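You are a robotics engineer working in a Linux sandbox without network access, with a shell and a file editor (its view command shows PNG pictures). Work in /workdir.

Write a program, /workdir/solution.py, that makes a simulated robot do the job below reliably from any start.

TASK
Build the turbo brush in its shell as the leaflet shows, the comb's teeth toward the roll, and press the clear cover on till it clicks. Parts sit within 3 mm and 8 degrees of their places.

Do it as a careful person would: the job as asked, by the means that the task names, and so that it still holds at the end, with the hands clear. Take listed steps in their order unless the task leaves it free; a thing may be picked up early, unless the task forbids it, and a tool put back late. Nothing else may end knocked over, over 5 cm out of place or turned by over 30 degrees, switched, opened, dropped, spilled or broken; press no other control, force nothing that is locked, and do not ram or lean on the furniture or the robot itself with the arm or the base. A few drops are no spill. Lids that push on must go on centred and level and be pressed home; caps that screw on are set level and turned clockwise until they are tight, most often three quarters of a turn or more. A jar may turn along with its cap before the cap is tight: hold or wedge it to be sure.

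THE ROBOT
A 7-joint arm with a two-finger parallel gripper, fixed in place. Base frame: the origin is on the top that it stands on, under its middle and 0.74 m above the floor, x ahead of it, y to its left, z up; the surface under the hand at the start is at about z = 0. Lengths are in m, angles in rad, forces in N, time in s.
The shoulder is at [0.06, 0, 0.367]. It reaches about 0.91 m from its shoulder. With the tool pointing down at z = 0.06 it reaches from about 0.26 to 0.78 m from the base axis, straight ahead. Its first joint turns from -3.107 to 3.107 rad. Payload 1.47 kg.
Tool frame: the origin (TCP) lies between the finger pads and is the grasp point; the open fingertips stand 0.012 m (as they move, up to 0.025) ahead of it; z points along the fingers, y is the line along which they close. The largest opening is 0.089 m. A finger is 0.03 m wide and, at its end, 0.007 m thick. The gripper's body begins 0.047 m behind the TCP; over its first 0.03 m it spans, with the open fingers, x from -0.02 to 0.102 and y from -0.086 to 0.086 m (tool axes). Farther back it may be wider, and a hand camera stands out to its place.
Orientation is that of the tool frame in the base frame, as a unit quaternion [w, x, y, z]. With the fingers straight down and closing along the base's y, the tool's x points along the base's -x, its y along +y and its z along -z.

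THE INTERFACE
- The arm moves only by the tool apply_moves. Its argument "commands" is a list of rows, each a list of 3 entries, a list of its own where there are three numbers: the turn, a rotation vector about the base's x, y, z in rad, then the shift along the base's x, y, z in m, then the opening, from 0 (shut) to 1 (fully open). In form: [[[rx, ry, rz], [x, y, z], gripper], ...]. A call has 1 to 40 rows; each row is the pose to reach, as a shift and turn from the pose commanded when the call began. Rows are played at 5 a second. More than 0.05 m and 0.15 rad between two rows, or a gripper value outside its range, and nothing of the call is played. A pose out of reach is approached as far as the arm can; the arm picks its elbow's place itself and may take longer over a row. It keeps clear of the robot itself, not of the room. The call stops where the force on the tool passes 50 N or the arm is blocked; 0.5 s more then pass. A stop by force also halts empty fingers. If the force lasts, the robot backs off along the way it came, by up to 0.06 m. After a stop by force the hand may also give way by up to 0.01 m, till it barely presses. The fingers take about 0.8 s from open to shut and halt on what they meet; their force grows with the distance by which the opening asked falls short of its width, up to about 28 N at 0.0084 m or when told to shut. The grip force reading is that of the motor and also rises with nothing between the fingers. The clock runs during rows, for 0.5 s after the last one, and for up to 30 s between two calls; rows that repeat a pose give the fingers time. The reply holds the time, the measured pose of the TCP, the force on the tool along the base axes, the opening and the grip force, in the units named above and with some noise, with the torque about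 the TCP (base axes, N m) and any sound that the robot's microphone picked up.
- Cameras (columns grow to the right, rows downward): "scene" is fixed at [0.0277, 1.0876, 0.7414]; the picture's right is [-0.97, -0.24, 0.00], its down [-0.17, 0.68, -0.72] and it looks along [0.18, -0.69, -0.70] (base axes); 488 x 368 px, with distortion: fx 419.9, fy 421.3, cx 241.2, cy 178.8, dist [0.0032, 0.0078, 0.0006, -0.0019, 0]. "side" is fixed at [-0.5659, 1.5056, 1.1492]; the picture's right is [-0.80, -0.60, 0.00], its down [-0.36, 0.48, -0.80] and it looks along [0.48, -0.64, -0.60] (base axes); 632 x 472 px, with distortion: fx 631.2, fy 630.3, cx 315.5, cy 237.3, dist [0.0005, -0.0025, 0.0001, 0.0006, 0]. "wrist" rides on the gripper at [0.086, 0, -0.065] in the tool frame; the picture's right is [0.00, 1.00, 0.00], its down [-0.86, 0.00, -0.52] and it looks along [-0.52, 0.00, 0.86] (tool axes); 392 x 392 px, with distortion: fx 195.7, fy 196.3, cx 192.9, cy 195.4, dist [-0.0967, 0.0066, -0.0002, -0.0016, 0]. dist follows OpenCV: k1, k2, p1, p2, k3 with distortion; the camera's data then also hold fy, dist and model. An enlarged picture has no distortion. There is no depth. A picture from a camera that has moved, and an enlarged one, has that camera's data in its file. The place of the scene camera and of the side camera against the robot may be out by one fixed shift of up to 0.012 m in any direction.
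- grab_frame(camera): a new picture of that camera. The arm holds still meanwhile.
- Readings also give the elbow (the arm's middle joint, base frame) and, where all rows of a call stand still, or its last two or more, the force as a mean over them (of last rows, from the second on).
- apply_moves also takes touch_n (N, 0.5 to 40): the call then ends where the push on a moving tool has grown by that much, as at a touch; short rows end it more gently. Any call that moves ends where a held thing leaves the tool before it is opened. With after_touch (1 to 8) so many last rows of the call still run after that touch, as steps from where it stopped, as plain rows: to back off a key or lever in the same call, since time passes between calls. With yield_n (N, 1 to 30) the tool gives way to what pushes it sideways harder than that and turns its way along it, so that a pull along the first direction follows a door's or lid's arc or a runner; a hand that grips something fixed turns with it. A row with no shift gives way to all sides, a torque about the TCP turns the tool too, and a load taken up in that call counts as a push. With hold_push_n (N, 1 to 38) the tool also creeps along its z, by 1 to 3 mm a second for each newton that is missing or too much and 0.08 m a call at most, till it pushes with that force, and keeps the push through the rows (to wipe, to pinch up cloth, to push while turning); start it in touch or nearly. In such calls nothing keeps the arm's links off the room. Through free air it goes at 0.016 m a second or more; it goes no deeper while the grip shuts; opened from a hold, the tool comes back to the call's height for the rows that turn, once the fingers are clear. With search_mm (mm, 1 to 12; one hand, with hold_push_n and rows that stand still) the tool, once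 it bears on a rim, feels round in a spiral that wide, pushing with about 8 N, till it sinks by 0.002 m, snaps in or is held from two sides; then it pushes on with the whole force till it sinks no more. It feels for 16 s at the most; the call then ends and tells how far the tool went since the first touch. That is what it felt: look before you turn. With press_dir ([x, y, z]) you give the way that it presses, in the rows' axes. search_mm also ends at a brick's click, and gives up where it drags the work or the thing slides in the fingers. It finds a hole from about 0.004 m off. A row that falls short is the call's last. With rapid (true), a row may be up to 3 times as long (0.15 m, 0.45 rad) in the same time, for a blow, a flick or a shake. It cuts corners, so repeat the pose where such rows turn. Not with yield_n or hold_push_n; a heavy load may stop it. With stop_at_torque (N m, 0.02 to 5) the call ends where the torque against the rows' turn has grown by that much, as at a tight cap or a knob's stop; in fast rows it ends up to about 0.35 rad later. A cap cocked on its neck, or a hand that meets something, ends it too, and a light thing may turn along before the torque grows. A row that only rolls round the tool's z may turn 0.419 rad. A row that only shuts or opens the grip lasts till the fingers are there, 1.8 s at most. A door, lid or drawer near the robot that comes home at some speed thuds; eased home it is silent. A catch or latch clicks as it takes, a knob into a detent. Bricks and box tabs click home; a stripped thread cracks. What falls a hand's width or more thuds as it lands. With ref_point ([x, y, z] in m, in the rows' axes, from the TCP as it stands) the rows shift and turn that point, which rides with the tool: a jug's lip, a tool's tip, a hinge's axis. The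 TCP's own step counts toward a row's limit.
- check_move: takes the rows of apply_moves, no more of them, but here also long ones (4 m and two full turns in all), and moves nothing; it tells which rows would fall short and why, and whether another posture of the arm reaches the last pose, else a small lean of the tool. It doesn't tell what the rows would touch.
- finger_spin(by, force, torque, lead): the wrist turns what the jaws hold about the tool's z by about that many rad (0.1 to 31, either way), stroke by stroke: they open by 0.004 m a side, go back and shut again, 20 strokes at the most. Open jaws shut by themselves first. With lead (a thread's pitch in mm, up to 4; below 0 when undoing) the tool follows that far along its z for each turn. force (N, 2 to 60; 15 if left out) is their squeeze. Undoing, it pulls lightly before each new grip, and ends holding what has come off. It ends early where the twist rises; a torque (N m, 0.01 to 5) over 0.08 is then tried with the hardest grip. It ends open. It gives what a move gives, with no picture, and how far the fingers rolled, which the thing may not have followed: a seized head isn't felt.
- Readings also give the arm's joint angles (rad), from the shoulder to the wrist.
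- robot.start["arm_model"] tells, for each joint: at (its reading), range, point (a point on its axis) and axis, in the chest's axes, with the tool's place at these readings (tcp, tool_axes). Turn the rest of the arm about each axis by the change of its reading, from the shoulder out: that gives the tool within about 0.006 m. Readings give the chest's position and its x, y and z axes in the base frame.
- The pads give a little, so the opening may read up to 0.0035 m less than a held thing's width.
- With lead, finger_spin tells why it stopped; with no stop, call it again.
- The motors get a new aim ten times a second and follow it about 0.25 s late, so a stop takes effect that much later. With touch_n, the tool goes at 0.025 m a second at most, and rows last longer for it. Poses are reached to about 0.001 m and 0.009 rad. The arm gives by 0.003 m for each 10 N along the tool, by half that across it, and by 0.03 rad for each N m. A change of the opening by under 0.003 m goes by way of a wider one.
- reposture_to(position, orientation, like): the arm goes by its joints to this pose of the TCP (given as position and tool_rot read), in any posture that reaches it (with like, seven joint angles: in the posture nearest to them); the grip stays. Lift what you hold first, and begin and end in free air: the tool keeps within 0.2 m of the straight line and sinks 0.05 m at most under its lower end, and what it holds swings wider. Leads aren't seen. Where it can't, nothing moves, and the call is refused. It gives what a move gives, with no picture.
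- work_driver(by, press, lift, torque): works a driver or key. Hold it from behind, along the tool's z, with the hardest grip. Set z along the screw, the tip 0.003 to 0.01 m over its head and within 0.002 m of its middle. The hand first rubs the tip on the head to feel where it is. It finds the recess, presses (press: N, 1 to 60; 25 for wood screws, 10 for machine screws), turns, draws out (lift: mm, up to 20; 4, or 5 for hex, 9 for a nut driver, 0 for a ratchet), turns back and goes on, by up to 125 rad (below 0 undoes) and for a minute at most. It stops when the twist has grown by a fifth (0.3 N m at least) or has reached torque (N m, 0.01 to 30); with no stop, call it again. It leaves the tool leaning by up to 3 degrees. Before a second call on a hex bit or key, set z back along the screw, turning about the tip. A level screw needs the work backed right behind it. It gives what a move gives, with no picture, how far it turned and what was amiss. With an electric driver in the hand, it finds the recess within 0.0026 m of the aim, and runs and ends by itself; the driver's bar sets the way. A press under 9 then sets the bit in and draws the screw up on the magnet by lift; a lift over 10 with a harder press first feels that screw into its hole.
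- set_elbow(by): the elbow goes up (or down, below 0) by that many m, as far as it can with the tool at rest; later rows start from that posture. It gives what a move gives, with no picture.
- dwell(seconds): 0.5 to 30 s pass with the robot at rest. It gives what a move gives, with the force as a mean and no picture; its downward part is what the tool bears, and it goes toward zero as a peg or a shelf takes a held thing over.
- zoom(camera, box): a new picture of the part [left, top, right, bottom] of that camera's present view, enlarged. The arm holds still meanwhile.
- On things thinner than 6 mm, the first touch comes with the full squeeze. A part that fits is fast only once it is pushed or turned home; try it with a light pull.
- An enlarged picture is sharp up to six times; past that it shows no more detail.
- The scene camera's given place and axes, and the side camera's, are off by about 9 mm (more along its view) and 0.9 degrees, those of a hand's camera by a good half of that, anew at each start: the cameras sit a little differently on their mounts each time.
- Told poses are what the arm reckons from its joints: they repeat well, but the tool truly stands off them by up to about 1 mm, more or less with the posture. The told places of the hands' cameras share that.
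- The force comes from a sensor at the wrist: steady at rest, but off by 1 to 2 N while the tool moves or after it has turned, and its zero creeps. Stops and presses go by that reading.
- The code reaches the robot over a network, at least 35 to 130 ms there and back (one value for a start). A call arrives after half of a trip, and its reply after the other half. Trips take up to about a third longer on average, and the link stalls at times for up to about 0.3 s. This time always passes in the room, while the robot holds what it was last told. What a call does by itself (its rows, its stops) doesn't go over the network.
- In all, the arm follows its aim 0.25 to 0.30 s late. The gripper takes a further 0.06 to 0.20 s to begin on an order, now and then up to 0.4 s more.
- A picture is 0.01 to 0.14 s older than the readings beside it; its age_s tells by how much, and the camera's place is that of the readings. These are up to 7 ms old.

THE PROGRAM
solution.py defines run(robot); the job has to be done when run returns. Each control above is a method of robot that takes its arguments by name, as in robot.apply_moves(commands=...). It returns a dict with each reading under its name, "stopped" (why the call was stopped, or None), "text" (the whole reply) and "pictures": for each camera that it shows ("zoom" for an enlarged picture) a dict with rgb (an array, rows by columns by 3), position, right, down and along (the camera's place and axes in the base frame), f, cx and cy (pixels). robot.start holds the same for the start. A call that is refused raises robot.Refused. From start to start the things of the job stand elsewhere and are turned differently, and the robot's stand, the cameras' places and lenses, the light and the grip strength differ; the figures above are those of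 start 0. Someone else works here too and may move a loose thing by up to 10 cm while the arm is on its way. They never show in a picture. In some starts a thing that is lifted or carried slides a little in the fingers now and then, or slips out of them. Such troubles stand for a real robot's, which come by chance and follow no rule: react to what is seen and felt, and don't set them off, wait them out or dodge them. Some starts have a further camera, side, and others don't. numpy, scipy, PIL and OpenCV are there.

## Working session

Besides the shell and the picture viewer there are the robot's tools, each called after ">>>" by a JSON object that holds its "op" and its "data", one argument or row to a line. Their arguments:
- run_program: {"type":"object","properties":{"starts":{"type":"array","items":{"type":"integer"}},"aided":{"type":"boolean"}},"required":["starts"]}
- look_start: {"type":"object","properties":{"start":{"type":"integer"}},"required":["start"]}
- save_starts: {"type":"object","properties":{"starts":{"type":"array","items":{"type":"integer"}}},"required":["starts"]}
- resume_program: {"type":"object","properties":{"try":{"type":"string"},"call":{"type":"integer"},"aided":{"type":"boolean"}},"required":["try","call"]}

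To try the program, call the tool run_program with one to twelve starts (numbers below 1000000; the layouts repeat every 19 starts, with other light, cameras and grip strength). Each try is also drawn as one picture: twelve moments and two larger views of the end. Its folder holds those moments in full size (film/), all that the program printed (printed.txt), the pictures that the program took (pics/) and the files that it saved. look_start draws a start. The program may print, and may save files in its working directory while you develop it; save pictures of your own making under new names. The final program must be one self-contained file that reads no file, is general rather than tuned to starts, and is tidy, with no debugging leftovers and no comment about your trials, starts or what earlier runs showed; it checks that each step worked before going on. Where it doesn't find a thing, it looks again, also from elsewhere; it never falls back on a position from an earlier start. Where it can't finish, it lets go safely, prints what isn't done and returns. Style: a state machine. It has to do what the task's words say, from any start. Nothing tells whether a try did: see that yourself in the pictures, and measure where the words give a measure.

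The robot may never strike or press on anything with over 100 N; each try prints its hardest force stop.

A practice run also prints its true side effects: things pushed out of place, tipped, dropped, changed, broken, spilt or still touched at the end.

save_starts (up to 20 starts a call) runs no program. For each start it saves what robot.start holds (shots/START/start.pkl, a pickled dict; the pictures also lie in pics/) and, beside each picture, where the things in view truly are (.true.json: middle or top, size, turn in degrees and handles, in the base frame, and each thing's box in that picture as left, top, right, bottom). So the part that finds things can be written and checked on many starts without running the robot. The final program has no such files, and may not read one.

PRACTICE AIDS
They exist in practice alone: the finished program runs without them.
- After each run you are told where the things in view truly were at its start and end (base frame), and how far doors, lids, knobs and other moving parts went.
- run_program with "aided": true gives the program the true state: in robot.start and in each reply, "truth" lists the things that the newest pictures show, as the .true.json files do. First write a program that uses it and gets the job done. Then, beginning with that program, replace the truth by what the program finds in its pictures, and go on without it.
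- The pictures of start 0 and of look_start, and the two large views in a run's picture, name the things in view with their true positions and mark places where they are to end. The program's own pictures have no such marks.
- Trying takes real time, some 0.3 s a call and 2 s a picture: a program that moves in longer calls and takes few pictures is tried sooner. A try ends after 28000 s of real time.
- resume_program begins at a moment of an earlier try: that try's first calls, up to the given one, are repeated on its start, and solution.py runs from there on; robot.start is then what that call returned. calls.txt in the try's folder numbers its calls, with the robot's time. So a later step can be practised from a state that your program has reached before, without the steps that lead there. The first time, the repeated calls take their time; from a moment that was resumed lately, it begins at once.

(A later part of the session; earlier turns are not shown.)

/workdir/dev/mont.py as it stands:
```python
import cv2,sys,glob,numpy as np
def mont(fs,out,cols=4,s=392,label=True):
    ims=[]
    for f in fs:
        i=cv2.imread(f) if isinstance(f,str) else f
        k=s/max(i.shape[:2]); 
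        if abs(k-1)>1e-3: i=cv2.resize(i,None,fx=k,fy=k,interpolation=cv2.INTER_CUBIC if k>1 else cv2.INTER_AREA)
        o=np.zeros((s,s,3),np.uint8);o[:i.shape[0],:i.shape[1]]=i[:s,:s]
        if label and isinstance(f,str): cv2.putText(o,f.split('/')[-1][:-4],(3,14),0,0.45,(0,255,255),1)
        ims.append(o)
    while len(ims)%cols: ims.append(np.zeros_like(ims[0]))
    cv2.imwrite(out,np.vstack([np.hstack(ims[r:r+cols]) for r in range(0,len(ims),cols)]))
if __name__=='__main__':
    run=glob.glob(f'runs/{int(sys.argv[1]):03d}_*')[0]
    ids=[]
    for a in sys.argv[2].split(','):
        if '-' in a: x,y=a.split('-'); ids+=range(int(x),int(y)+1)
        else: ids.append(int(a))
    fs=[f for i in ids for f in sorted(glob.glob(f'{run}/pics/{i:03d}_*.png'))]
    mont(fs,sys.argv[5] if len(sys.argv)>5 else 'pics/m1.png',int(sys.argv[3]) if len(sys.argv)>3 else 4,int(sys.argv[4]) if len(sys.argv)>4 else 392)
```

```bash
cd /workdir/dev; cat src/40_arm.py src/50_plan.py
```

```text
# ---------------------------------------------------------------------------------------------
# The arm
# ---------------------------------------------------------------------------------------------

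FULL_GAP = 89.0
POINTING_DOWN = turn('y', 180)


class Setback(Exception):
    """A step did not go as planned."""


class Arm:
    """Kinematics, moves and pictures."""

    def __init__(self, robot):
        self.robot = robot
        model, chest = robot.start['arm_model'], np.array(robot.start['chest position'])
        self.rest, self.axes = np.array(model['at']), unit(np.array(model['axis']))
        self.low, self.high = np.array(model['range']).T
        self.pivots = 1000 * (np.array(model['point']) + chest)
        self.rest_tool = shift(*1000 * (np.array(model['tcp']) + chest))
        self.rest_tool[:3, :3] = Rotation.from_matrix(np.array(model['tool_axes']).T).as_matrix()
        self.reading = robot.dwell(seconds=1.0)
        self.lens = robot.grab_frame(camera='wrist')['pictures']['wrist']
        self.mount = inverse(self.tool) @ told_camera(self.lens)
        self.optics = Optics()
        self.aim, self.opening, self.heard = self.tool, FULL_GAP, ''

    @property
    def tool(self):
        w, x, y, z = self.reading['tool_rot']
        pose = shift(*1000 * np.array(self.reading['position']))
        pose[:3, :3] = Rotation.from_quat([x, y, z, w]).as_matrix()
        return pose

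    @property
    def joints(self):
        return np.array(self.reading['joint angles'])

    @property
    def gap(self):
        return 1000 * self.reading['finger_gap']

    def forward(self, joints):
        """The tool's pose, and a point and the direction of each joint's axis."""
        turns = Rotation.from_rotvec(self.axes * (joints - self.rest)[:, None]).as_matrix()
        links = np.tile(np.eye(4), (7, 1, 1))
        links[:, :3, :3], links[:, :3, 3] = turns, self.pivots - np.einsum('nij,nj->ni', turns, self.pivots)
        links = np.array(list(itertools.accumulate(links, np.matmul)))
        pivots = np.einsum('nij,nj->ni', links[:, :3, :3], self.pivots) + links[:, :3, 3]
        return links[-1] @ self.rest_tool, pivots, np.einsum('nij,nj->ni', links[:, :3, :3], self.axes)

    def slack(self, joints):
        """How far the joints are from their limits, and the elbow from being stretched, in rad."""
        return min((joints - self.low).min(), (self.high - joints).min())

    def solve(self, pose, seed=None):
        """Joint angles that reach the pose with room to spare, or None."""
        wrist = carry(pose, (0, 0, -270)) - self.pivots[1]
        if np.linalg.norm(wrist) > 725:
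            return None
        if seed is not None:
            return self._converge(pose, seed, seed[2])
        bearing = np.arctan2(wrist[1], wrist[0])
        local = turn('z', -np.degrees(bearing)) @ pose
        for roll in 0, np.sign(local[1, 2]) * 1.3, np.sign(local[1, 2]) * 2.6:
            guess = np.array([bearing, 0.3, 0, 2.0, roll, 0.9, 0])
            spin = self.forward(guess)[0][:3, :3].T @ pose[:3, :3]
            guess[6] = np.arctan2(spin[1, 0] - spin[0, 1], spin[0, 0] + spin[1, 1])
            joints = self._converge(pose, guess, 0.0, wrap=True)
            if joints is not None:
                return joints
        return None

    def _converge(self, pose, joints, swivel, wrap=False):
        joints, last = joints.copy(), np.inf
        for count in range(40):
            tool, pivots, axes = self.forward(joints)
            miss = np.r_[pose[:3, 3] - tool[:3, 3], 300 * Rotation.from_matrix(pose[:3, :3] @ tool[:3, :3].T).as_rotvec()]
            size = np.linalg.norm(miss)
            if size < 0.5:
                return joints
            if count > 6 and size > 0.97 * last:
                return None
            last = size
            rates = np.vstack([np.cross(axes, tool[:3, 3] - pivots).T, 300 * axes.T, [0, 0, 6, 0, 0, 0, 0]])
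            step = np.linalg.solve(rates.T @ rates + (2 + size) * np.eye(7), rates.T @ np.r_[miss, 6 * (swivel - joints[2])])
            joints += step * min(1, 0.5 / np.abs(step).max())
            if wrap and count < 6:
                joints[6] = (joints[6] + np.pi) % (2 * np.pi) - np.pi
            joints = np.clip(joints, self.low + 0.04, self.high - 0.04)
        return None

    def _note(self, reading):
        self.reading = reading
        self.heard += ' '.join(line for line in reading['text'].splitlines() if line.startswith('heard'))

    def swing(self, pose, joints):
        """A long move by the joints, through free air."""
        x, y, z, w = Rotation.from_matrix(pose[:3, :3]).as_quat().tolist()
        try:
            self._note(self.robot.reposture_to(position=(pose[:3, 3] / 1000).tolist(), orientation=[w, x, y, z], like=joints.tolist()))
        except self.robot.Refused as refusal:
            raise Setback(f'the arm cannot get there ({refusal})') from None
        self.aim = pose
        if self.reading['stopped'] or np.linalg.norm(self.tool[:3, 3] - pose[:3, 3]) > 5:
            self.aim = self.tool
            raise Setback('the arm was stopped on its way')

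    def rows(self, poses, pace):
        """Rows that lead along straight lines through the poses, at pace mm a row."""
        rows, last = [], self.aim
        for pose in poses:
            step = untwist(inverse(last) @ pose)
            count = int(np.ceil(max(np.linalg.norm(step[:3]) / pace, np.linalg.norm(step[3:]) / min(0.12, pace / 60), 1e-3)))
            for part in np.arange(1, count + 1) / count:
                between = last @ twist(part * step)
                spin = Rotation.from_matrix(between[:3, :3] @ self.aim[:3, :3].T).as_rotvec()
                rows.append([spin.tolist(), ((between[:3, 3] - self.aim[:3, 3]) / 1000).tolist(), self.opening / FULL_GAP])
            last = pose
        return rows

    def move(self, *poses, pace=20.0, **guards):
        """Moves along straight lines; tells whether something stopped the move."""
        rows = self.rows(poses, pace)
        while len(rows) > 39:
            pace *= 1.3
            rows = self.rows(poses, pace)
        self._note(self.robot.apply_moves(commands=rows + rows[-1:], **guards))
        stopped = bool(self.reading['stopped'])
        self.aim = poses[-1].copy()
        if stopped or guards.get('hold_push_n') or np.linalg.norm(self.tool[:3, 3] - self.aim[:3, 3]) > 4:
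            self.aim[:3, 3] = self.tool[:3, 3]
        if np.linalg.norm(untwist(inverse(self.aim) @ self.tool)[3:]) > 0.02:
            self.aim = self.tool
        return stopped

    def set_gap(self, opening):
        self.opening = float(np.clip(opening, 0, FULL_GAP))
        self._note(self.robot.apply_moves(commands=[[[0, 0, 0], [0, 0, 0], self.opening / FULL_GAP]] * 2))

    def wait(self):
        self._note(self.robot.dwell(seconds=0.5))

    def pixels(self, points):
        """Where the hand camera's plain picture shows the points."""
        local = carry(inverse(self.tool @ self.mount @ self.optics.error), points)
        flat = np.clip(local[:, :2] / np.maximum(local[:, 2:], 1), -1.3, 1.3)
        square = (flat ** 2).sum(1, keepdims=True)
        flat = flat * (1 + self.lens['dist'][0] * square + self.lens['dist'][1] * square ** 2)
        return flat * [self.lens['f'], self.lens['fy']] + [self.lens['cx'], self.lens['cy']]

    def zoom(self, middle, side):
        """An enlarged square of the hand camera's picture."""
        size = self.lens['rgb'].shape[0]
        side = int(np.clip(side, size / 6, size))
        left, top = (int(corner) for corner in np.clip(np.array(middle) - side / 2, 0, size - side))
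        picture = self.robot.zoom(camera='wrist', box=[left, top, left + side, top + side])['pictures']['zoom']
        hand = Body(hand_model(round(self.gap)), np.eye(4), held=True)
        return View(picture, self.optics, told_camera(picture) @ inverse(self.mount), hand)

    def picture_of(self, points, margin=1.2):
        pixels = np.clip(self.pixels(points), 0, self.lens['rgb'].shape[0])
        return self.zoom((pixels.min(0) + pixels.max(0)) / 2, margin * np.ptp(pixels, axis=0).max())


# ---------------------------------------------------------------------------------------------
# The parts, and the ways to grip and move them
# ---------------------------------------------------------------------------------------------

CARRY_HEIGHT = 75.0
STEEPEST_LEAN = 56.0

Grip = collections.namedtuple('Grip', 'pose width cost')
Grip.__doc__ = "The tool's pose in a part's frame, the part's width there, and how poor a hold that is."
Stance = collections.namedtuple('Stance', 'cost place tool opening empty loaded')
Stance.__doc__ = """How the hand stands at a part: the part's and the tool's pose, the fingers' opening, and the
(pose, joints) above it from which the empty hand and the loaded hand come in."""
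Move = collections.namedtuple('Move', 'cost grip pick site')


def grips(point, closing, width, depth, leans=range(-50, 51, 10), cost=0.0):
    """Grips that close along a part's axis on a point of it, best with the fingertips depth beyond it."""
    base = shift(*point) @ turn('z', 90 * (closing == 'x'))
    return [Grip(base @ turn('y', 180 + lean) @ turn('z', flip) @ shift(aside, 0, deep - finger_reach(width)), width,
                 cost + (aside / 13) ** 2 + 1.5 * abs(1 - deep / depth))
            for lean, flip, aside, deep in itertools.product(leans, (0, 180), (0, 6, -6, 11, -11), (2.5, 4, 5, 7, 10))
            if deep < 1.5 * depth]


class Part:
    """A part of the brush: its seat in the shell's frame, the ways in which it may lie about (the first
    few, as many as steady, will do to put it down), and its body once it has been seen."""

    def __init__(self, name, model, seat, rests, steady, holds):
        self.name, self.model, self.seat, self.rests = name, model, seat, rests
        self.stable = [shift(z=-carry(rest, model.corners)[:, 2].min()) @ rest for rest in rests[:steady]]
        self.grips = sorted(holds, key=lambda grip: grip.cost)
        self.body = None


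def make_parts():
    """The parts in the leaflet's order."""
    def tilts(*angles):
        return [turn('y', angle) for angle in angles]

    around = range(-180, 180, 15)
    block = [grip for closing, width, cost in (('x', 8, 0.0), ('y', 16, 0.3)) for height in (20, 12.5, 5)
             for grip in grips((0, 0, height), closing, width, 5, around, cost)]
    block_rests = tilts(0, 90) + [turn('x', 90), turn('x', 180)]
    return [
        Part('first bearing block', BLOCK, shift(-67.3, -46, 13), block_rests, 2, block),
        Part('second bearing block', BLOCK, shift(67.3, -46, 13), block_rests, 2, block),
        Part('comb', COMB, shift(0, -69, 13), [np.eye(4), turn('x', 90), turn('x', -80)], 0,
             [grip for x in (0, -18, 18, -32, 32) for grip in grips((x, 0, 26.7), 'y', 3, 4, cost=abs(x) / 25)]),
        Part('brush roll', ROLL, shift(0, -46, 28), tilts(0), 1,
             [grip for x in (0, -25, 30) for grip in grips((x, 0, 0), 'y', 32, 7, cost=abs(x) / 25)]),
        Part('gear', GEAR, shift(-56.25, -16, 35.7), tilts(0, 30, 56, 90), 1,
             grips((0, 0, 14), 'x', 8, 5, [0]) + grips((0, 0, 0), 'y', 37.6, 7, cost=1.0)),
        Part('turbine', TURBINE, shift(-16.35, 11, 35.7), tilts(0, -17, 60, -60), 1, grips((16.3, 0, 0), 'y', 42.9, 7)),
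        Part('hose neck', NECK, shift(0, 72.6, 35.5) @ turn('z', 90), tilts(2.8, 90, -90), 1,
             grips((0, 0, 0), 'y', 35, 7) + grips((0, 0, 13), 'x', 66, 5, [0], cost=1.5)),
        Part('cover', COVER, shift(0, -14, 21), tilts(0), 1,
             grips((0, -4, 52), 'x', 13.6, 5) + grips((0, -3.4, 52), 'y', 41, 5, cost=1.0))]


def is_clear(points, bodies, margin):
    return all(body.distance(points).min() > margin for body in bodies)


class Site:
    """A pose of a part among the other things, where the hand may take it or leave it."""

    def __init__(self, arm, part, pose, small, large):
        self.arm, self.part, self.pose, self.large = arm, part, pose, large
        middle = carry(pose, part.model.centre)
        self.small = [body for body in small if np.linalg.norm(body.middle - middle) < body.model.radius + 220]
        self.cloud = np.vstack([np.empty((0, 3))] + [carry(body.pose, body.model.cloud) for body in self.small])
        self.own = thinned(part.model.cloud, 1500)
        self.rise = CARRY_HEIGHT - carry(pose, part.model.corners)[:, 2].min()
        self.places = pose @ part.model.alike
        self.downs = -self.places[:, 2, :3]
        self.stances, self.out_of_reach = {}, set()

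    def clearance(self, tool, gap):
        """How near the hand comes to the table and the small things, up to 5 mm."""
        hand = hand_model(round(gap))
        tips = carry(tool, hand.corners[hand.corners[:, 2] > 0])
        near = self.cloud[(self.cloud - tool[:3, 3]) @ tool[:3, 2] < finger_reach(gap) + 5]
        near = carry(inverse(tool), near)
        near = near[np.abs(near[:, :2]).max(1) < gap / 2 + 45 - np.minimum(near[:, 2], 0)]
        return min(5.0, carry(tool, hand.corners)[:, 2].min(), hand.distance(near).min(initial=5),
                   *(body.distance(tips).min() for body in self.small))

    def might_suit(self, grip):
        return (self.downs @ grip.pose[:3, 2]).max() > np.cos(np.radians(STEEPEST_LEAN))

    def stance(self, grip):
        """The best stance for this grip, or None."""
        key = grip.pose.tobytes()
        if key not in self.stances:
            leans = np.degrees(np.arccos(np.clip(self.downs @ grip.pose[:3, 2], -1, 1)))
            best = None
            for lean, place in sorted(zip(leans, self.places), key=lambda pair: pair[0]):
                if lean > STEEPEST_LEAN or best and best.cost <= (lean / 40) ** 2:
                    break
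                best = self._try(grip, place, (lean / 40) ** 2, best.cost if best else np.inf) or best
            self.stances[key] = best
        return self.stances[key]

    def _try(self, grip, place, cost, bound):
        tool = place @ grip.pose
        posture = (np.round(tool[:3, :3], 2) + 0).tobytes(), (np.round(tool[:3, 3] / 12) + 0).tobytes()
        if posture in self.out_of_reach:
            return None
        shut = self.clearance(tool, grip.width)
        if shut < 0.4 or hand_model(round(grip.width + 2)).distance(carry(inverse(grip.pose), self.own)).min() < 0:
            return None
        rooms = {play: min(shut, self.clearance(tool, grip.width + 2 * play)) for play in (5.5, 3.5, 2)}
        play = max(rooms, key=lambda play: min(play, 1.5 * rooms[play]) + play / 100)
        room = min(rooms[play], *(self.clearance(shift(z=up) @ tool, grip.width) for up in (6, 14)))
        cost += 0.5 * max(0, 3 - room) + 0.1 * (5.5 - play)
        if room < 0.4 or cost >= bound:
            return None
        joints = self.arm.solve(tool) if self._clears_large(tool, grip.width + 2 * play) else None
        empty = joints is not None and self._hover(tool, joints, [tool @ shift(z=-70)], grip)
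        lifted = shift(z=25) @ tool
        loaded = empty and self._hover(lifted, joints, [shift(z=self.rise) @ tool, lifted @ shift(z=(self.rise - 25) / tool[2, 2])],
                                       grip, loaded=True)
        if not loaded:
            self.out_of_reach.add(posture)
            return None
        cost += 2 * max(0, 0.35 - self.arm.slack(joints))
        return Stance(cost, place, tool, grip.width + 2 * play, empty, loaded) if cost < bound else None

    def _clears_large(self, tool, gap):
        return is_clear(carry(tool, thinned(hand_model(round(gap)).cloud, 500)), self.large, 5)

    def _hover(self, start, joints, choices, grip, loaded=False):
        """The first of the poses that the hand can reach from start along a free, straight way."""
        for hover in choices:
            way = [shift(*part * (hover[:3, 3] - start[:3, 3])) @ start for part in (0.3, 0.65, 1)]
            in_the_way = self.large + (self.small if np.abs(hover[:2, 3] - start[:2, 3]).max() > 1 else [])
            if all(self._clears_large(tool, grip.width + 11) and self.clearance(tool, grip.width) > 0.4
                   and (not loaded or is_clear(carry(tool @ inverse(grip.pose), thinned(self.own, 150)), in_the_way, 4)) for tool in way):
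                there = self.arm.solve(hover, joints)
                if there is not None:
                    return hover, there
        return None


def best_move(start, end, bound=np.inf, shunned=()):
    """The cheapest way under bound to take a part from one site to another in one grip, or None."""
    best = None
    for grip in start.part.grips:
        if grip.cost >= bound:
            break
        first, second = (end, start) if grip.pose.tobytes() in end.stances else (start, end)
        one = all(site.might_suit(grip) for site in (start, end)) and not any(grip is other for other in shunned) and first.stance(grip)
        other = one and grip.cost + one.cost < bound and second.stance(grip)
        if other and grip.cost + one.cost + other.cost < bound:
            best = Move(grip.cost + one.cost + other.cost, grip, start.stance(grip), end)
            bound = best.cost - 0.05
    return best


def next_move(start, goal, stops, shunned):
    """The move straight to the goal, or else to a stop on the table from which a better grip gets there."""
    best = best_move(start, goal, shunned=shunned)
    bound = best.cost - 3.0 if best else np.inf
    fallback = None
    for stop in stops if bound > 0 else ():
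        first = best_move(start, stop, bound, shunned)
        second = first and best_move(stop, goal, bound - first.cost)
        if second:
            best, bound = first, first.cost + second.cost - 0.3
        elif first and abs(stop.pose[2, 2] - start.pose[2, 2]) > 0.5 and (not fallback or first.cost < fallback.cost):
            fallback = first
    return best or fallback
```

```bash
cd /workdir/dev; cat devlib.py t_plan.py t_search.py c1.py e3.py
```

```text
import glob,json,pickle,sys,time
for f in sorted(glob.glob('/workdir/dev/src/*.py')): exec(compile(open(f).read(),f,'exec'))
from mont import mont
np.set_printoptions(suppress=True,precision=2,linewidth=200)
MOUNT=shift(86.3,0,-65); MOUNT[:3,:3]=np.array([[0,1,0],[-0.8559,0,-0.5172],[-0.5172,0,0.8559]]).T
MOUNT[:3,:3]=Rotation.from_matrix(MOUNT[:3,:3]).as_matrix()
def rundir(run): return glob.glob(f'/workdir/runs/{run:03d}_*')[0] if isinstance(run,int) else f'/workdir/runs/{run[0]:03d}_start{run[1]}'
def surveyrun(n): return (15 if n==5 else 16 if n<10 else 17,n)
def zooms(run): return [int(f.split('/')[-1].split('_')[0]) for f in sorted(glob.glob(rundir(run)+'/pics/*zoom.png'))]
def pic(run,i):
    f=glob.glob(f'{rundir(run)}/pics/{i:03d}_*.png')[0]
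    j=json.load(open(f[:-4]+'.json')); j['rgb']=cv2.imread(f)[...,::-1].copy(); return j
def optics(err):
    if isinstance(err,Optics): return err
    o=Optics(); o.error=err; return o
def mkview(run,i,err,hand=None):
    p=pic(run,i); v=View(p,optics(err),told_camera(p)@inverse(MOUNT),hand); v.i=i; return v
def draw(view,bodies,others=(),k=2,gamma=0.6,col=None):
    im=(255*(view.image[...,::-1]/255)**gamma).astype(np.uint8); im=cv2.resize(im,None,fx=k,fy=k,interpolation=cv2.INTER_CUBIC)
    for n,b in enumerate(bodies):
        _,px,_,_=view.edges_of(b,[o for o in [*bodies,*others] if o is not b])
        for u,v in (px+0.5)*k-0.5: cv2.circle(im,(int(round(u*16)),int(round(v*16))),12,col or [(0,0,255),(0,255,0),(255,0,255),(0,255,255),(255,255,0)][n%5],-1,cv2.LINE_AA,4)
    return im
def fit_shape(fn,P,step,sets,fixed=(),iters=(1.0,0.7,0.5,0.4,0.3),sig=1.0,free_cam=False,verbose=True):
    """sets: list of (pose, held, views, others). fits the parameters P and the poses"""
    P=dict(P); names=[k for k in P if k not in fixed]; poses=[s[0].copy() for s in sets]; P0=dict(P)
    errs=[]
    for s in sets:
        if not any(s[2][0].camera_error is e for e in errs): errs.append(s[2][0].camera_error)
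    for width in iters:
        m=Model(step,**fn(**P)); V=m.corners
        dV=np.stack([(np.vstack([s for ss in fn(**{**P,k:P[k]+0.01}).values() for s in ss])-V)/0.01 for k in names],-1)
        # express each edge point by two corners of one solid
        E=m.edges; D=np.zeros((len(E),3,len(names))); done=np.zeros(len(E),bool); o=0
        for s in m.solids:
            rel=s[None]-E[:,None,0]; t=(rel*E[:,None,1]).sum(2); on=np.linalg.norm(rel-t[...,None]*E[:,None,1],axis=2)<1e-5
            sup=((rel*E[:,None,2]).sum(2).max(1)<1e-3)&((rel*E[:,None,3]).sum(2).max(1)<1e-3)
            ta=np.where(on&(t<0),t,-1e9); tb=np.where(on&(t>0),t,1e9); a=ta.argmax(1); b=tb.argmin(1); ta=ta.max(1); tb=tb.min(1)
            ok=(ta>-1e8)&(tb<1e8)&~done&sup; w=(tb/(tb-ta))[:,None,None]
            D[ok]=(w*dV[o+a]+(1-w)*dV[o+b])[ok]; done|=ok; o+=len(s)
        from scipy.spatial import cKDTree
        tree=cKDTree(E[:,0]); n=len(names); N=n+6*len(sets)+6*len(errs); rows=[]
        for si,(s,pose) in enumerate(zip(sets,poses)):
            b=Body(m,pose,s[1]); ei=[e is s[2][0].camera_error for e in errs].index(True)
            for v in s[2]:
                t=edge_terms(v,b,list(s[3]),width*1.5)
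                if not t: continue
                pts=carry(inverse(b.pose_in(v)),v.edges_of(b,list(s[3]))[0]); idx=tree.query(pts)[1]
                R=np.zeros((len(pts),N)); R[:,:n]=np.einsum('ni,nik->nk',t[0][:,:3],D[idx]); R[:,n+6*si:n+6*si+6]=t[0][:,:6]
                k=n+6*len(sets)+6*ei; R[:,k:k+6]=t[0][:,6:]
                rows.append((R,*t[1:]))
        R,off,cl,blur=(np.concatenate(c) for c in zip(*rows))
        stiff=np.r_[np.full(n,sig**-2),np.tile([.01,.01,.01,30,30,30],len(sets)),np.tile([.05,.05,.05,3e3,3e3,3e3] if free_cam else [1e9]*3+[1e14]*3,len(errs))]
        x=np.zeros(N); tot=np.zeros(N); tot[:n]=[P[k]-P0[k] for k in names]
        for spread in np.geomspace(width/1.5,width/4,8):
            sg=np.hypot(spread,blur*0.8); M=cl*np.exp(-0.5*((off-(R@x)[:,None])/sg[:,None])**2); M*=(step/8/sg**2/(M.sum(1)+0.25))[:,None]
            H=(R.T*M.sum(1))@R+np.diag(stiff); x=np.linalg.solve(H,R.T@(M*off).sum(1)-stiff*tot)
        for k,d in zip(names,x): P[k]+=d
        poses=[p@twist(x[n+6*i:n+6*i+6]) for i,p in enumerate(poses)]
        for i,e in enumerate(errs): e[:]=e@twist(x[n+6*len(sets)+6*i:][:6])
    sd=np.sqrt(np.diag(np.linalg.inv(H)))
    if verbose: print(', '.join(f'{k}={P[k]:.2f}(±{s:.2f},{P[k]-P0[k]:+.1f})' for k,s in zip(names,sd)))
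    return P,poses
def truth(n):
    T={}
    for cam in ('scene','side','wrist'):
        for t in json.load(open(f'/workdir/shots/{n%19}/pics/000_{cam}.true.json'))['things']: T[(t['name'],tuple(t['centre']))]=t
    return list(T.values())
def start(n): return pickle.load(open(f'/workdir/shots/{n}/start.pkl','rb'))
def startview(n,cam):
    p=dict(start(n)['pictures'][cam]); K=np.array([[p['f'],0,p['cx']],[0,p['fy'],p['cy']],[0,0,1]]); K2=K.copy(); K2[1,1]=p['f']
    p['rgb']=cv2.undistort(p['rgb'],K,np.array(p['dist'],float),None,K2); return View(p,Optics())
class FakeRobot:
    def __init__(s,n): s.start=start(n)
    def dwell(s,**k): return s.start
    def grab_frame(s,**k): return s.start
def fakearm(n):
    a=Arm(FakeRobot(n)); a.mount=MOUNT; return a
def survey(n):
    c=pickle.load(open('/workdir/dev/calib.pkl','rb'))[n]; r=surveyrun(n); o=optics(c['err']); z=zooms(r); k=len(z)//6*6; H=Body(hand_model(89),np.eye(4),True)
    P=[stitch([pic(r,i) for i in z[j:j+6]]) for j in range(0,k,6)]+[pic(r,i) for i in z[k:]]
    V=[View(p,o,told_camera(p)@inverse(MOUNT),H) for p in P]
    o.table=pickle.load(open('/workdir/dev/tables.pkl','rb'))[n]
    return V[:k//6],V[k//6:],c['shell']
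def tpose(n,name,k=0):
    t=[t for t in truth(n) if t['name']==name]
    if len(t)<=k: return None
    return shift(*np.array(t[k]['centre'])*[1e3,1e3,0])@turn('z',t[k]['yaw'])
def best_views(V,pts,k=4):
    sc=[v.sees(pts,[]).mean()+0.01*v.focal/np.mean(v.project(pts)[1]) for v in V]
    return [V[i] for i in np.argsort(sc)[::-1][:k]]
MODELS={'shell':SHELL,'board':SHELL_BOARD,'stand':STAND,'comb':COMB,'block1':BLOCK,'block2':BLOCK,'roll':ROLL,'turbine':TURBINE,'gear':GEAR,'neck':NECK,'cover':COVER,'comb board':COMB_BOARD,'axle board':AXLE_BOARD,'leaflet':LEAFLET}
def world(n): return {k:Body(MODELS[k],p) for k,p in pickle.load(open('/workdir/dev/poses.pkl','rb'))[n].items()}
def crop(view,body,others=(),size=300,pad=1.3,dots=True):
    px=view.project(carry(body.pose_in(view),body.model.corners))[0]; c=(px.min(0)+px.max(0))/2; h=np.ptp(px,axis=0).max()*pad/2+4; k=size/(2*h)
    M=np.array([[k,0,-k*(c[0]-h)],[0,k,-k*(c[1]-h)]]); im=cv2.warpAffine((255*(view.image[...,::-1]/255)**.7).astype(np.uint8),M,(size,size),flags=cv2.INTER_CUBIC)
    if dots:
        for u,v in view.edges_of(body,list(others))[1]@M[:,:2].T+M[:,2]: cv2.circle(im,(int(u*16),int(v*16)),12,(0,0,255),-1,cv2.LINE_AA,4)
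    return im
SHOW={'table':(200,140,60),'clear':(255,170,255),'dark':(60,60,60),'grey':(255,0,0),'white':(255,255,255),'wood':(90,140,180),'brass':(0,255,255),'orange':(0,120,255),'red':(0,0,255),'purple':(200,0,130),'green':(0,170,0)}
def classes(v,mask=None):
    im=sum(v.colours[k][...,None].astype(np.float32)/255*np.float32(c) for k,c in SHOW.items())
    if mask is not None: im*=0.5+0.5*mask[...,None]
    return im.astype(np.uint8)
from devlib import *
KEY={'first bearing block':'block1','second bearing block':'block2','comb':'comb','brush roll':'roll','gear':'gear','turbine':'turbine','hose neck':'neck','cover':'cover'}
def desc(site,g):
    s=site.stance(g); return f'lean {np.degrees(np.arccos(-s.tool[2,2])):.0f} c{s.cost:.1f} op{(s.opening-g.width)/2:.1f} q5 {s.empty[1][4]:.1f}'
def stops_for(arm,part,S,small,large):
    g=carry(S,[(x,y,0) for x in range(-340,380,20) for y in range(-260,220,20)]); r=np.hypot(g[:,0]-60,g[:,1])
    room=np.min([b.distance(g+(0,0,5)) for b in small+large]+[large[0].distance(g+(0,0,80))],0)
    ok=(room>part.model.radius+ (25 if part.model.radius<80 else -10))&(r>260)&(r<640); g=g[ok]; c=np.abs(r[ok]-450)/100-np.minimum(room[ok],120)/40
    if not len(g): return []
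    p=g[np.argmin(c)]; a=np.degrees(np.arctan2(p[1],p[0]-60))
    return [Site(arm,part,shift(*p)@turn('z',a+y)@rest,small,large) for rest in part.stable for y in range(15,360,60)]
if __name__=='__main__':
  for n in map(int,sys.argv[1:]):
    W=world(n); arm=fakearm(n); S=W['shell'].pose; large=[W['stand'],W['leaflet'],Body(WALL,S)]; out=f'== {n}\n'
    for part in make_parts():
        k=KEY[part.name]; t0=time.time(); line=f'  {k:8s} r{np.hypot(*(W[k].middle[:2]-(60,0))):.0f}'
        for leg in range(3):
            small=[b for j,b in W.items() if j not in (k,'stand','leaflet')]
            a=Site(arm,part,W[k].pose,small,large); g=Site(arm,part,S@part.seat,small,large)
            m=next_move(a,g,stops_for(arm,part,S,small,large),[])
            if not m: line+=f' NONE pick {sum(x is not None for x in a.stances.values())} place {sum(x is not None for x in g.stances.values())}'; break
            line+=f' | w{m.grip.width:.0f} g{m.grip.cost:.1f} [{desc(a,m.grip)}] -> {"seat" if m.site is g else "STOP"} [{desc(m.site,m.grip)}]'
            W[k].pose=m.site.pose
            if m.site is g: break
        W[k].pose=S@part.seat; out+=line+f' {time.time()-t0:.1f}s\n'
    print(out,end='',flush=True)
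from devlib import *
I=np.eye(4); tl=lambda *a:[turn('y',x) for x in a]
R={'turbine':tl(0,-17,60,-60),'gear':tl(0,30,56,90),'comb':[I,turn('x',90),turn('x',-80)],'roll':tl(0),'cover':[I],'neck':tl(3,90,-90),'block1':[I,turn('y',90),turn('x',90),turn('x',180)],'comb board':[I],'axle board':[I]}; R['block2']=R['block1']
for n in map(int,sys.argv[1:]):
    V,C,S=survey(n); W=world(n); fix=[W['stand'],W['leaflet']]; sh=[W['shell'],W['board']]; parts=[]; line=f'{n}: '; t0=time.time(); bo=[]
    for k in ('turbine','gear','comb','roll','cover','neck','block1','block2','comb board','axle board'):
        lv='board' in k; m=MODELS[k]; t1=time.time()
        b,sc=search(m,R[k],V,S[:3,3],520,fix+sh+parts+bo,fix+parts+sh*lv,lv)
        if b is None: line+=f'{k} NONE; '; continue
        e=min(m.apart(b.pose,W[j].pose) for j in W if MODELS[j] is m)
        line+=f'{k[:5]} {sc:.2f} {e[0]:.0f},{e[1]:.0f}{"!!" if e[0]>3 or e[1]>8 else ""} {time.time()-t1:.1f}s; '
        (bo if lv else parts).append(b)
    print(line,round(time.time()-t0),flush=True)
from devlib import *
import os
out={}
BOTH=Model(3.0,dark=SHELL.solids,wood=SHELL_BOARD.solids[:1],white=SHELL_BOARD.solids[1:])
for n in range(19):
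    r=surveyrun(n); z=zooms(r); err=np.eye(4)
    V=[mkview(r,i,err,Body(hand_model(89),np.eye(4),True)) for i in z]
    k=len(V)//6*6; cal=V[k:]
    T=truth(n); s=[t for t in T if t['name']=='turbo brush shell']
    S=shift(*np.array(s[0]['centre'])*[1e3,1e3,0])@turn('z',s[0]['yaw']) if s else {2:shift(540,-175)@turn('z',-45),13:shift(505,258)}[n]
    sh=Body(BOTH,S.copy())
    t0=time.time()
    for reach in (12,3): refine([sh],cal+V[:k],reach=reach,doubt=[(2,2,.02,.02,.02,1)],camera_doubt=(4,4,10,1,1,1))
    print(n,len(cal),np.round(untwist(inverse(S)@sh.pose)*[1,1,1,57,57,57],2),np.round(untwist(err)*[1,1,1,1e3,1e3,1e3],1),np.round(edge_support(sh,cal),2),round(time.time()-t0,1))
    out[n]=dict(err=err,shell=sh.pose)
pickle.dump(out,open('calib.pkl','wb'))
def view_pose(target, distance, yaw, tilt):
    pose = turn('z', yaw) @ turn('y', tilt) @ POINTING_DOWN
    sight = np.array([-np.sin(np.radians(20)), 0, np.cos(np.radians(20))])
    pose[:3, 3] = target - pose[:3, :3] @ (np.array([86, 0, -65]) + distance * sight)
    return pose
def run(robot):
    arm=Arm(robot); m=lambda M: np.round(untwist(inverse(shift(86,0,-65)@turn('y',-31.1)@turn('z',90))@M)*[1,1,1,1e3,1e3,1e3],2); print('mount',m(arm.mount))
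    T=[t for t in robot.start['truth'] if t['name']=='turbo brush shell']
    if T: S=shift(*np.array(T[0]['centre'])*[1e3,1e3,0])@turn('z',T[0]['yaw'])
    else:
        L=[t for t in robot.start['truth'] if t['name']=='turbo brush leaflet']; C=[t for t in robot.start['truth'] if t['name']=='red comb'][0]
        S=shift(532,-167)@turn('z',-45) if C['centre'][1]<0 else shift(455,208)
    def go(p):
        for k in range(8):
            q=p.copy(); d=q[:2,3]-[60,0]; r=np.linalg.norm(d); q[:2,3]=[60,0]+d/r*(r+np.clip(430-r,-30*k,30*k))
            if STAND.distance(carry(q,hand_model(89).cloud)).min()<40: continue
            j=arm.solve(q)
            if j is not None and abs(j[4])<2:
                arm.swing(q,j); arm.wait(); return True
        print('no view')
    arm.move(shift(0,0,60)@arm.aim)
    for x,y,s in ((-220,0,90),(-70,30,-90),(70,0,90),(220,30,-90)):
        if not go(view_pose(carry(S,(x,y,0)),430,heading(S)+s,15)): continue
        for v in (70,185):
            for u in (70,196,322): arm.zoom((u,v),140)
    for s in (45,135,225,315):
        if go(view_pose(carry(S,(0,0,15)),270,heading(S)+s,-5)): print('mount',m(inverse(arm.tool)@arm.picture_of(carry(S,SHELL_BOARD.corners),1.05).told))
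```

View /workdir/start0/pics/000_scene.png

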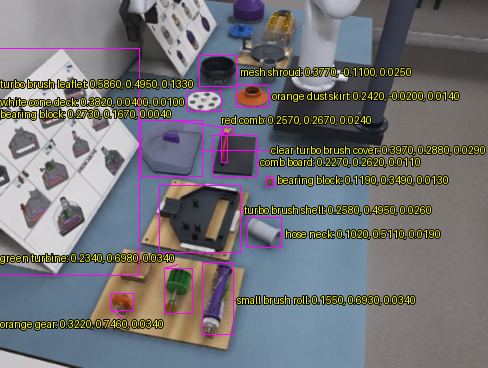

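```bash
cd /workdir; ls runs; ls runs/014*/ runs/014*/pics | head -80; cat dev/e2.py; cat runs/014*/printed.txt | head -80
```

```text
002_start10
003_start10
004_start18
005_start18
006_start18
007_start10
008_start10
009_start10
010_start10
011_start10
012_start10
013_start10
014_start10
015_start5
016_start0
016_start1
016_start2
016_start3
016_start4
016_start6
016_start7
016_start8
016_start9
017_start10
017_start11
017_start12
017_start13
017_start14
017_start15
017_start16
017_start17
017_start18
runs/014_start10/:
calls.txt
film
film.png
pics
printed.txt
solution.py

runs/014_start10/pics:
000_scene.json
000_scene.png
000_side.json
000_side.png
000_wrist.json
000_wrist.png
005_zoom.json
005_zoom.png
011_zoom.json
011_zoom.png
012_scene.json
012_scene.png
016_zoom.json
016_zoom.png
017_scene.json
017_scene.png
019_scene.json
019_scene.png
021_scene.json
021_scene.png
025_zoom.json
025_zoom.png
026_scene.json
026_scene.png
031_zoom.json
031_zoom.png
037_zoom.json
037_zoom.png
038_scene.json
038_scene.png
042_zoom.json
042_zoom.png
043_scene.json
043_scene.png
045_scene.json
045_scene.png
047_scene.json
047_scene.png
051_zoom.json
051_zoom.png
052_scene.json
052_scene.png
056_zoom.json
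056_zoom.png
062_zoom.json
062_zoom.png
063_scene.json
063_scene.png
066_zoom.json
066_zoom.png
067_scene.json
067_scene.png
069_scene.json
069_scene.png
071_scene.json
071_scene.png
075_zoom.json
075_zoom.png
076_scene.json
076_scene.png
080_zoom.json
080_zoom.png
086_zoom.json
086_zoom.png
087_scene.json
087_scene.png
090_zoom.json
090_zoom.png
091_scene.json
091_scene.png
093_scene.json
def tip(gap): return 0.059098+np.sqrt(0.055**2-(gap/2-0.009)**2)+0.061-0.15
S=np.array([0.46173,0.09692,0]); SY=np.radians(-135.07)
def run(robot):
    a=Arm(robot);k=Kin(robot.start)
    T={t['name']+(str(i) if t['name']=='bearing block' else ''):t for i,t in enumerate(robot.start['truth'])}
    print(list(T))
    def show(tag,r): print(tag,np.round((np.array(r['position'])-S)@Rz(SY)*1e3,1),'F',r['force'],'gap',r['finger_gap'],r['grasp_force'],r['stopped'],[l for l in r['text'].split('\n') if 'sound' in l or 'heard' in l or 'click' in l])
    def rel(d,g,n=1,hold=1,**kw):
        d=np.array(d,float)
        rows=[[[0,0,0],list(d*i/n),g] for i in range(1,n+1)]; rows+=[rows[-1]]*hold
        a.last=robot.apply_moves(commands=rows,**kw); a.g=g; return a.last
    def truth(names):
        r=robot.grab_frame(camera='scene')
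        for t in r['truth']:
            if any(n in t['name'] for n in names): print('   TRUE',t['name'],np.round((np.array(t['centre'])-S)@Rz(SY)*1e3,1),round(t['yaw']-np.degrees(SY)),t['tilt'],t['foot_top_z'])
    def move(name,pick,ypick,w,opn,place,yplace,rel_open,tn=4):
        # pick/place: fingertip centre
        up=np.array([0,0,1.])
        R=Rz(ypick)@DOWN; p=np.array(pick)+up*tip(w)
        rel([0,0,0],opn/0.089)
        jump(a,k,p+up*0.1,R)
        a.go(p+up*0.03,R); robot.zoom(camera='wrist',box=[98,150,294,346])
        a.go(p,R,speed=0.3); show('at',a.last)
        show('shut',rel([0,0,0],0,hold=0)); show('held',rel([0,0,0],0,hold=0))
        show('lift',rel([0,0,0.1],0,n=8)); robot.zoom(camera='wrist',box=[98,150,294,346]); truth([name])
        R=Rz(SY+yplace)@DOWN; p=S+Rz(SY)@np.array(place)+up*tip(w)
        jump(a,k,p+up*0.1,R)
        a.go(p+up*0.025,R,hold=2); robot.zoom(camera='wrist',box=[98,150,294,346]); truth([name]); show('over',a.last)
        r=rel([0,0,-0.03],0,n=15,hold=0,touch_n=tn); show('touch',r); print('   want',np.round((p-S)@Rz(SY)*1e3,1)); truth([name])
        show('press',rel([0,0,-0.003],0,n=3,hold=2)); truth([name])
        if name=='cover':
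            for i in range(6): show('press',rel([0,0,-0.002],0,n=2,hold=2))
        show('back',rel([0,0,0.003],0,n=1,hold=1))
        show('open',rel([0,0,0],rel_open/0.089,hold=1))
        show('up',rel([0,0,0.1],rel_open/0.089,n=8)); robot.zoom(camera='wrist',box=[98,150,294,346]); truth([name])
    c=lambda n:np.array(T[n]['centre']); y=lambda n:np.radians(T[n]['yaw'])
    b=[n for n in T if 'block' in n]
    for n,sx in zip(b,(1,-1)):
        move('block',c(n)+[0,0,0.0025],y(n)+np.pi/2,0.008,0.03,[sx*0.0675,-0.0458,0.028],np.pi/2,0.016)
    n='red comb'; move('comb',c(n)+Rz(y(n))@[0,-0.002,0.007],y(n),0.003,0.03,[0,-0.0695,0.035],0,0.012)
    n='small brush roll'; move('roll',c(n)+[0,0,-0.004],y(n),0.028,0.05,[0,-0.0458,0.024],0,0.036)
    n='orange gear'; move('gear',c(n)+Rz(y(n))@[-0.001,0,0.010],y(n)+np.pi/2,0.008,0.03,[-0.0575,-0.016,0.045],np.pi/2,0.016)
    n='green turbine'; move('turbine',c(n)+Rz(y(n))@[0.0165,0,-0.006],y(n),0.042,0.06,[-0.011+0.0165,0.0112,0.029],0,0.048)
    n='hose neck'; move('neck',c(n)+[0,0,-0.005],y(n)+np.pi/2,0.036,0.06,[0,0.073,0.031],np.pi/2,0.045)
    n='clear turbo brush cover'; move('cover',c(n)+Rz(y(n))@[0,-0.0045,0.017],y(n)+np.pi/2,0.014,0.04,[0,-0.0185,0.068],np.pi/2,0.03,tn=6)
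['red comb', 'bearing block1', 'bearing block2', 'small brush roll', 'green turbine', 'orange gear', 'hose neck', 'clear turbo brush cover', 'turbo brush shell', 'turbo brush leaflet', 'comb board', 'axle board']
jump [0.308 0.201 0.14 ] ik [ 0.68 -0.09 -0.    2.79  0.    0.44  3.  ] 0.0 got [ 0.7  -0.09 -0.02  2.78 -0.    0.45  3.  ] err [-0.0002  0.0003  0.    ] 0.006 model [-0.0005 -0.0002 -0.0003] T 7.2 3.7 None
go [0.308  0.201  0.0704] err [-0.0002 -0.0005 -0.0004] 0.007 None [0.696, 0.209, -0.016, 2.777, -0.01, 0.152, 3.012] [] 1.25
go [0.308  0.201  0.0404] err [0.0002 0.0005 0.0003] 0.01 None [0.7, 0.344, 0.005, 2.745, 0.122, 0.051, 2.911] [] 0.81
at [  34.8 -182.5   40.7] F [3.6, -0.9, 0.1] gap 0.0299 0.1 None []
shut [  35.  -182.5   40.6] F [3.6, -0.9, 0.1] gap 0.0082 27.5 None []
held [  35.  -182.5   40.6] F [3.5, -0.8, 0.2] gap 0.0082 28.2 None []
lift [  35.3 -182.   140.6] F [3.6, -0.8, -0.2] gap 0.0082 27.4 None []
   TRUE bearing block [  36.  -181.5  113. ] 92 1 [0.1, 0.125]
   TRUE bearing block [144.1 -74.6  22. ] 87 0 [0.009, 0.034]
jump [0.382 0.082 0.153] ik [ 0.25 -0.1  -0.    2.74 -0.    0.5  -2.11] 0.0 got [ 0.36 -0.1  -0.12  2.74 -0.02  0.5  -2.09] err [-0.0002 -0.0002  0.    ] 0.003 model [-0.      0.0005 -0.0001] T 6.7 6.9 None
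go [0.3816 0.0817 0.0779] err [0.0002 0.0005 0.0001] 0.003 None [0.262, 0.199, -0.012, 2.733, -0.002, 0.209, -2.101] [] 2.11
   TRUE bearing block [ 67.7 -46.5  50. ] 0 2 [0.037, 0.063]
   TRUE bearing block [144.1 -74.6  22. ] 87 0 [0.009, 0.034]
over [ 67. -46.  78.] F [3.6, -0.8, 0.0] gap 0.0082 27.6 None []
touch [ 66.8 -45.7  53.8] F [-0.3, 0.0, 0.6] gap 0.0082 27.5 stopped in row 14: the force on the tool changed by as much as was asked; the commanded pose now lies on the row's line, as far along as the tool got []
   want [ 67.5 -45.8  52.9]
   TRUE bearing block [ 67.7 -46.5  26. ] 0 2 [0.013, 0.038]
   TRUE bearing block [144.1 -74.6  22. ] 87 0 [0.009, 0.034]
press [ 66.8 -45.5  53.6] F [-2.6, -1.0, 9.1] gap 0.0082 28.2 None []
   TRUE bearing block [ 67.  -45.7  25. ] 0 2 [0.013, 0.038]
   TRUE bearing block [144.1 -74.6  22. ] 87 0 [0.009, 0.034]
back [ 66.8 -45.5  53.7] F [-0.2, -0.1, 0.8] gap 0.0082 27.8 None []
open [ 66.8 -45.6  53.7] F [0.1, 0.0, 0.3] gap 0.0163 0.1 None []
up [ 68.  -46.  153.2] F [0.0, 0.4, 0.0] gap 0.0163 0.1 None []
   TRUE bearing block [ 67.7 -46.5  26. ] 0 0 [0.013, 0.038]
   TRUE bearing block [144.1 -74.6  22. ] 87 0 [0.009, 0.034]
jump [0.307 0.048 0.149] ik [ 0.19 -0.37 -0.    3.01 -0.    0.5   2.6 ] 0.0 got [ 0.14 -0.37  0.06  3.01  0.04  0.5   2.57] err [ 0.      0.     -0.0002] 0.004 model [-0.0005 -0.     -0.0006] T 6.0 3.1 None
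go [0.307  0.048  0.0794] err [-0.0006  0.0001  0.0002] 0.008 None [0.108, 0.03, 0.079, 3.0, -0.021, 0.119, 2.621] [] 1.2
go [0.307  0.048  0.0494] err [ 0.0004  0.0002 -0.0001] 0.004 None [0.199, 0.218, -0.038, 2.972, -0.117, -0.052, 2.683] [] 0.86
at [143.7 -74.5  49.3] F [-0.2, 0.0, 0.0] gap 0.0303 0.2 None []
shut [143.7 -74.5  49.2] F [-0.1, 0.2, 0.0] gap 0.0082 27.7 None []
held [143.7 -74.5  49.2] F [-0.2, 0.1, 0.0] gap 0.0082 27.9 None []
lift [143.9 -74.  149.8] F [-0.3, 0.2, -0.1] gap 0.0082 28.3 None []
   TRUE bearing block [ 67.7 -46.5  26. ] 0 0 [0.013, 0.038]
   TRUE bearing block [143.4 -73.9 122. ] 87 1 [0.109, 0.135]
jump [0.477 0.177 0.153] ik [ 0.4   0.24 -0.    2.3  -0.    0.6  -1.95] 0.0 got [ 0.41  0.24 -0.01  2.31  0.    0.6  -1.96] err [ 0.0001  0.0003 -0.0003] 0.002 model [-0.0001 -0.0002  0.0001] T 6.0 6.6 None
go [0.4772 0.177  0.0779] err [-0.0004 -0.0004  0.0002] 0.003 None [0.398, 0.436, 0.002, 2.306, -0.003, 0.398, -1.95] [] 1.93
   TRUE bearing block [ 67.7 -46.5  26. ] 0 0 [0.013, 0.038]
   TRUE bearing block [-67.4 -45.9  51. ] 0 2 [0.038, 0.063]
over [-66.9 -45.8  78.1] F [0.2, 0.1, -0.1] gap 0.0082 28.0 None []
touch [-67.1 -45.8  53.3] F [0.0, 0.0, 0.3] gap 0.0082 28.0 stopped in row 14: the force on the tool changed by as much as was asked; the commanded pose now lies on the row's line, as far along as the tool got []
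   want [-67.5 -45.8  52.9]
   TRUE bearing block [ 67.7 -46.5  26. ] 0 0 [0.013, 0.038]
   TRUE bearing block [-67.4 -45.9  26. ] 0 1 [0.013, 0.038]
press [-67.6 -45.7  53.1] F [-2.2, -0.5, 6.8] gap 0.0082 28.0 None []
   TRUE bearing block [ 67.7 -46.5  26. ] 0 0 [0.013, 0.038]
   TRUE bearing block [-68.1 -45.2  25. ] 0 1 [0.013, 0.038]
back [-67.6 -45.8  53.2] F [-0.2, 0.4, 0.6] gap 0.0082 28.0 None []
open [-67.6 -45.8  53.2] F [0.0, 0.1, 0.0] gap 0.0163 0.0 None []
up [-66.7 -45.7 152.9] F [-0.1, -0.1, -0.1] gap 0.0163 0.0 None []
   TRUE bearing block [ 67.7 -46.5  26. ] 0 0 [0.013, 0.038]
   TRUE bearing block [-68.1 -45.2  26. ] 0 0 [0.013, 0.038]
jump [ 0.304 -0.025  0.156] ik [-0.1  -0.43 -0.    3.03 -0.    0.54 -1.26] 0.0 got [-0.09 -0.43 -0.02  3.03 -0.02  0.55 -1.24] err [-0.0007  0.0001 -0.0002] 0.0 model [-0.     -0.0001  0.0001] T 1.6 0.7 None
go [ 0.3042 -0.0252  0.0856] err [ 0.0005 -0.0001  0.    ] 0.002 None [-0.066, -0.021, -0.038, 3.025, 0.002, 0.14, -1.257] [] 0.49
go [ 0.3042 -0.0252  0.0556] err [ 0.0001 -0.0001  0.0002] 0.002 None [-0.099, 0.169, 0.017, 2.998, 0.068, -0.024, -1.302] [] 0.7
at [197.8 -24.7  55.8] F [4.1, -0.8, 0.2] gap 0.0303 0.0 None []
shut [197.8 -24.8  55.8] F [4.1, -0.9, 0.1] gap 0.0027 25.0 None []
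held [197.7 -24.7  55.8] F [4.3, -1.0, 0.4] gap 0.0027 25.0 None []
lift [197.5 -24.8 155.8] F [4.1, -0.8, 0.0] gap 0.0027 25.4 None []
   TRUE red comb [197.1 -23.  124. ] 21 0 [0.109, 0.139]
   TRUE comb board [208.4 -51.2  11. ] 21 0 [0.0, 0.022]
jump [0.413 0.146 0.16 ] ik [ 0.39  0.03 -0.    2.56 -0.    0.55 -0.39] 0.0 got [ 0.32  0.03  0.08  2.56 -0.    0.55 -0.39] err [ 0.0001  0.0003 -0.0001] 0.006 model [0.0002 0.0005 0.0004] T 2.0 1.6 None
go [0.4126 0.1461 0.0846] err [-0.0008 -0.0002 -0.0001] 0.005 None [0.389, 0.271, 0.003, 2.569, -0.003, 0.3, -0.384] [] 0.89
   TRUE red comb [  1.2 -67.7  53. ] 0 0 [0.038, 0.068]
   TRUE comb board [208.4 -51.2  11. ] 21 0 [0.0, 0.022]
over [  0.8 -69.9  84.5] F [5.0, -1.0, 0.3] gap 0.0027 24.5 None []
touch [ -0.1 -69.7  60. ] F [0.2, -0.3, 0.4] gap 0.0027 24.5 stopped in row 14: the force on the tool changed by as much as was asked; the commanded pose now lies on the row's line, as far along as the tool got []
   want [  0.  -69.5  59.6]
   TRUE red comb [ -0.2 -67.7  28. ] 0 0 [0.013, 0.043]
   TRUE comb board [208.4 -51.2  11. ] 21 0 [0.0, 0.022]
press [ -0.4 -69.4  60. ] F [-1.8, -1.2, 7.7] gap 0.0027 25.0 None []
   TRUE red comb [ -0.2 -67.7  28. ] 0 0 [0.013, 0.043]
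   TRUE comb board [208.4 -51.2  11. ] 21 0 [0.0, 0.022]
back [  0.9 -69.4  59.9] F [-0.2, -0.1, 0.6] gap 0.0027 24.7 None []
open [  0.9 -69.4  59.9] F [0.2, -0.1, 0.0] gap 0.0119 0.1 None []
up [  0.6 -69.2 159.7] F [0.0, 0.0, -0.4] gap 0.0119 0.1 None []
   TRUE red comb [  1.2 -67.7  28. ] 0 0 [0.013, 0.043]
   TRUE comb board [208.4 -51.2  11. ] 21 0 [0.0, 0.022]
jump [0.538 0.328 0.155] ik [ 0.6   0.58  0.    1.76 -0.    0.8  -0.29] 0.0 got [ 0.58  0.58  0.02  1.76 -0.02  0.8  -0.27] err [-0.0003  0.0004 -0.0001] 0.002 model [-0.0002 -0.0004  0.0001] T 1.8 1.0 None
```

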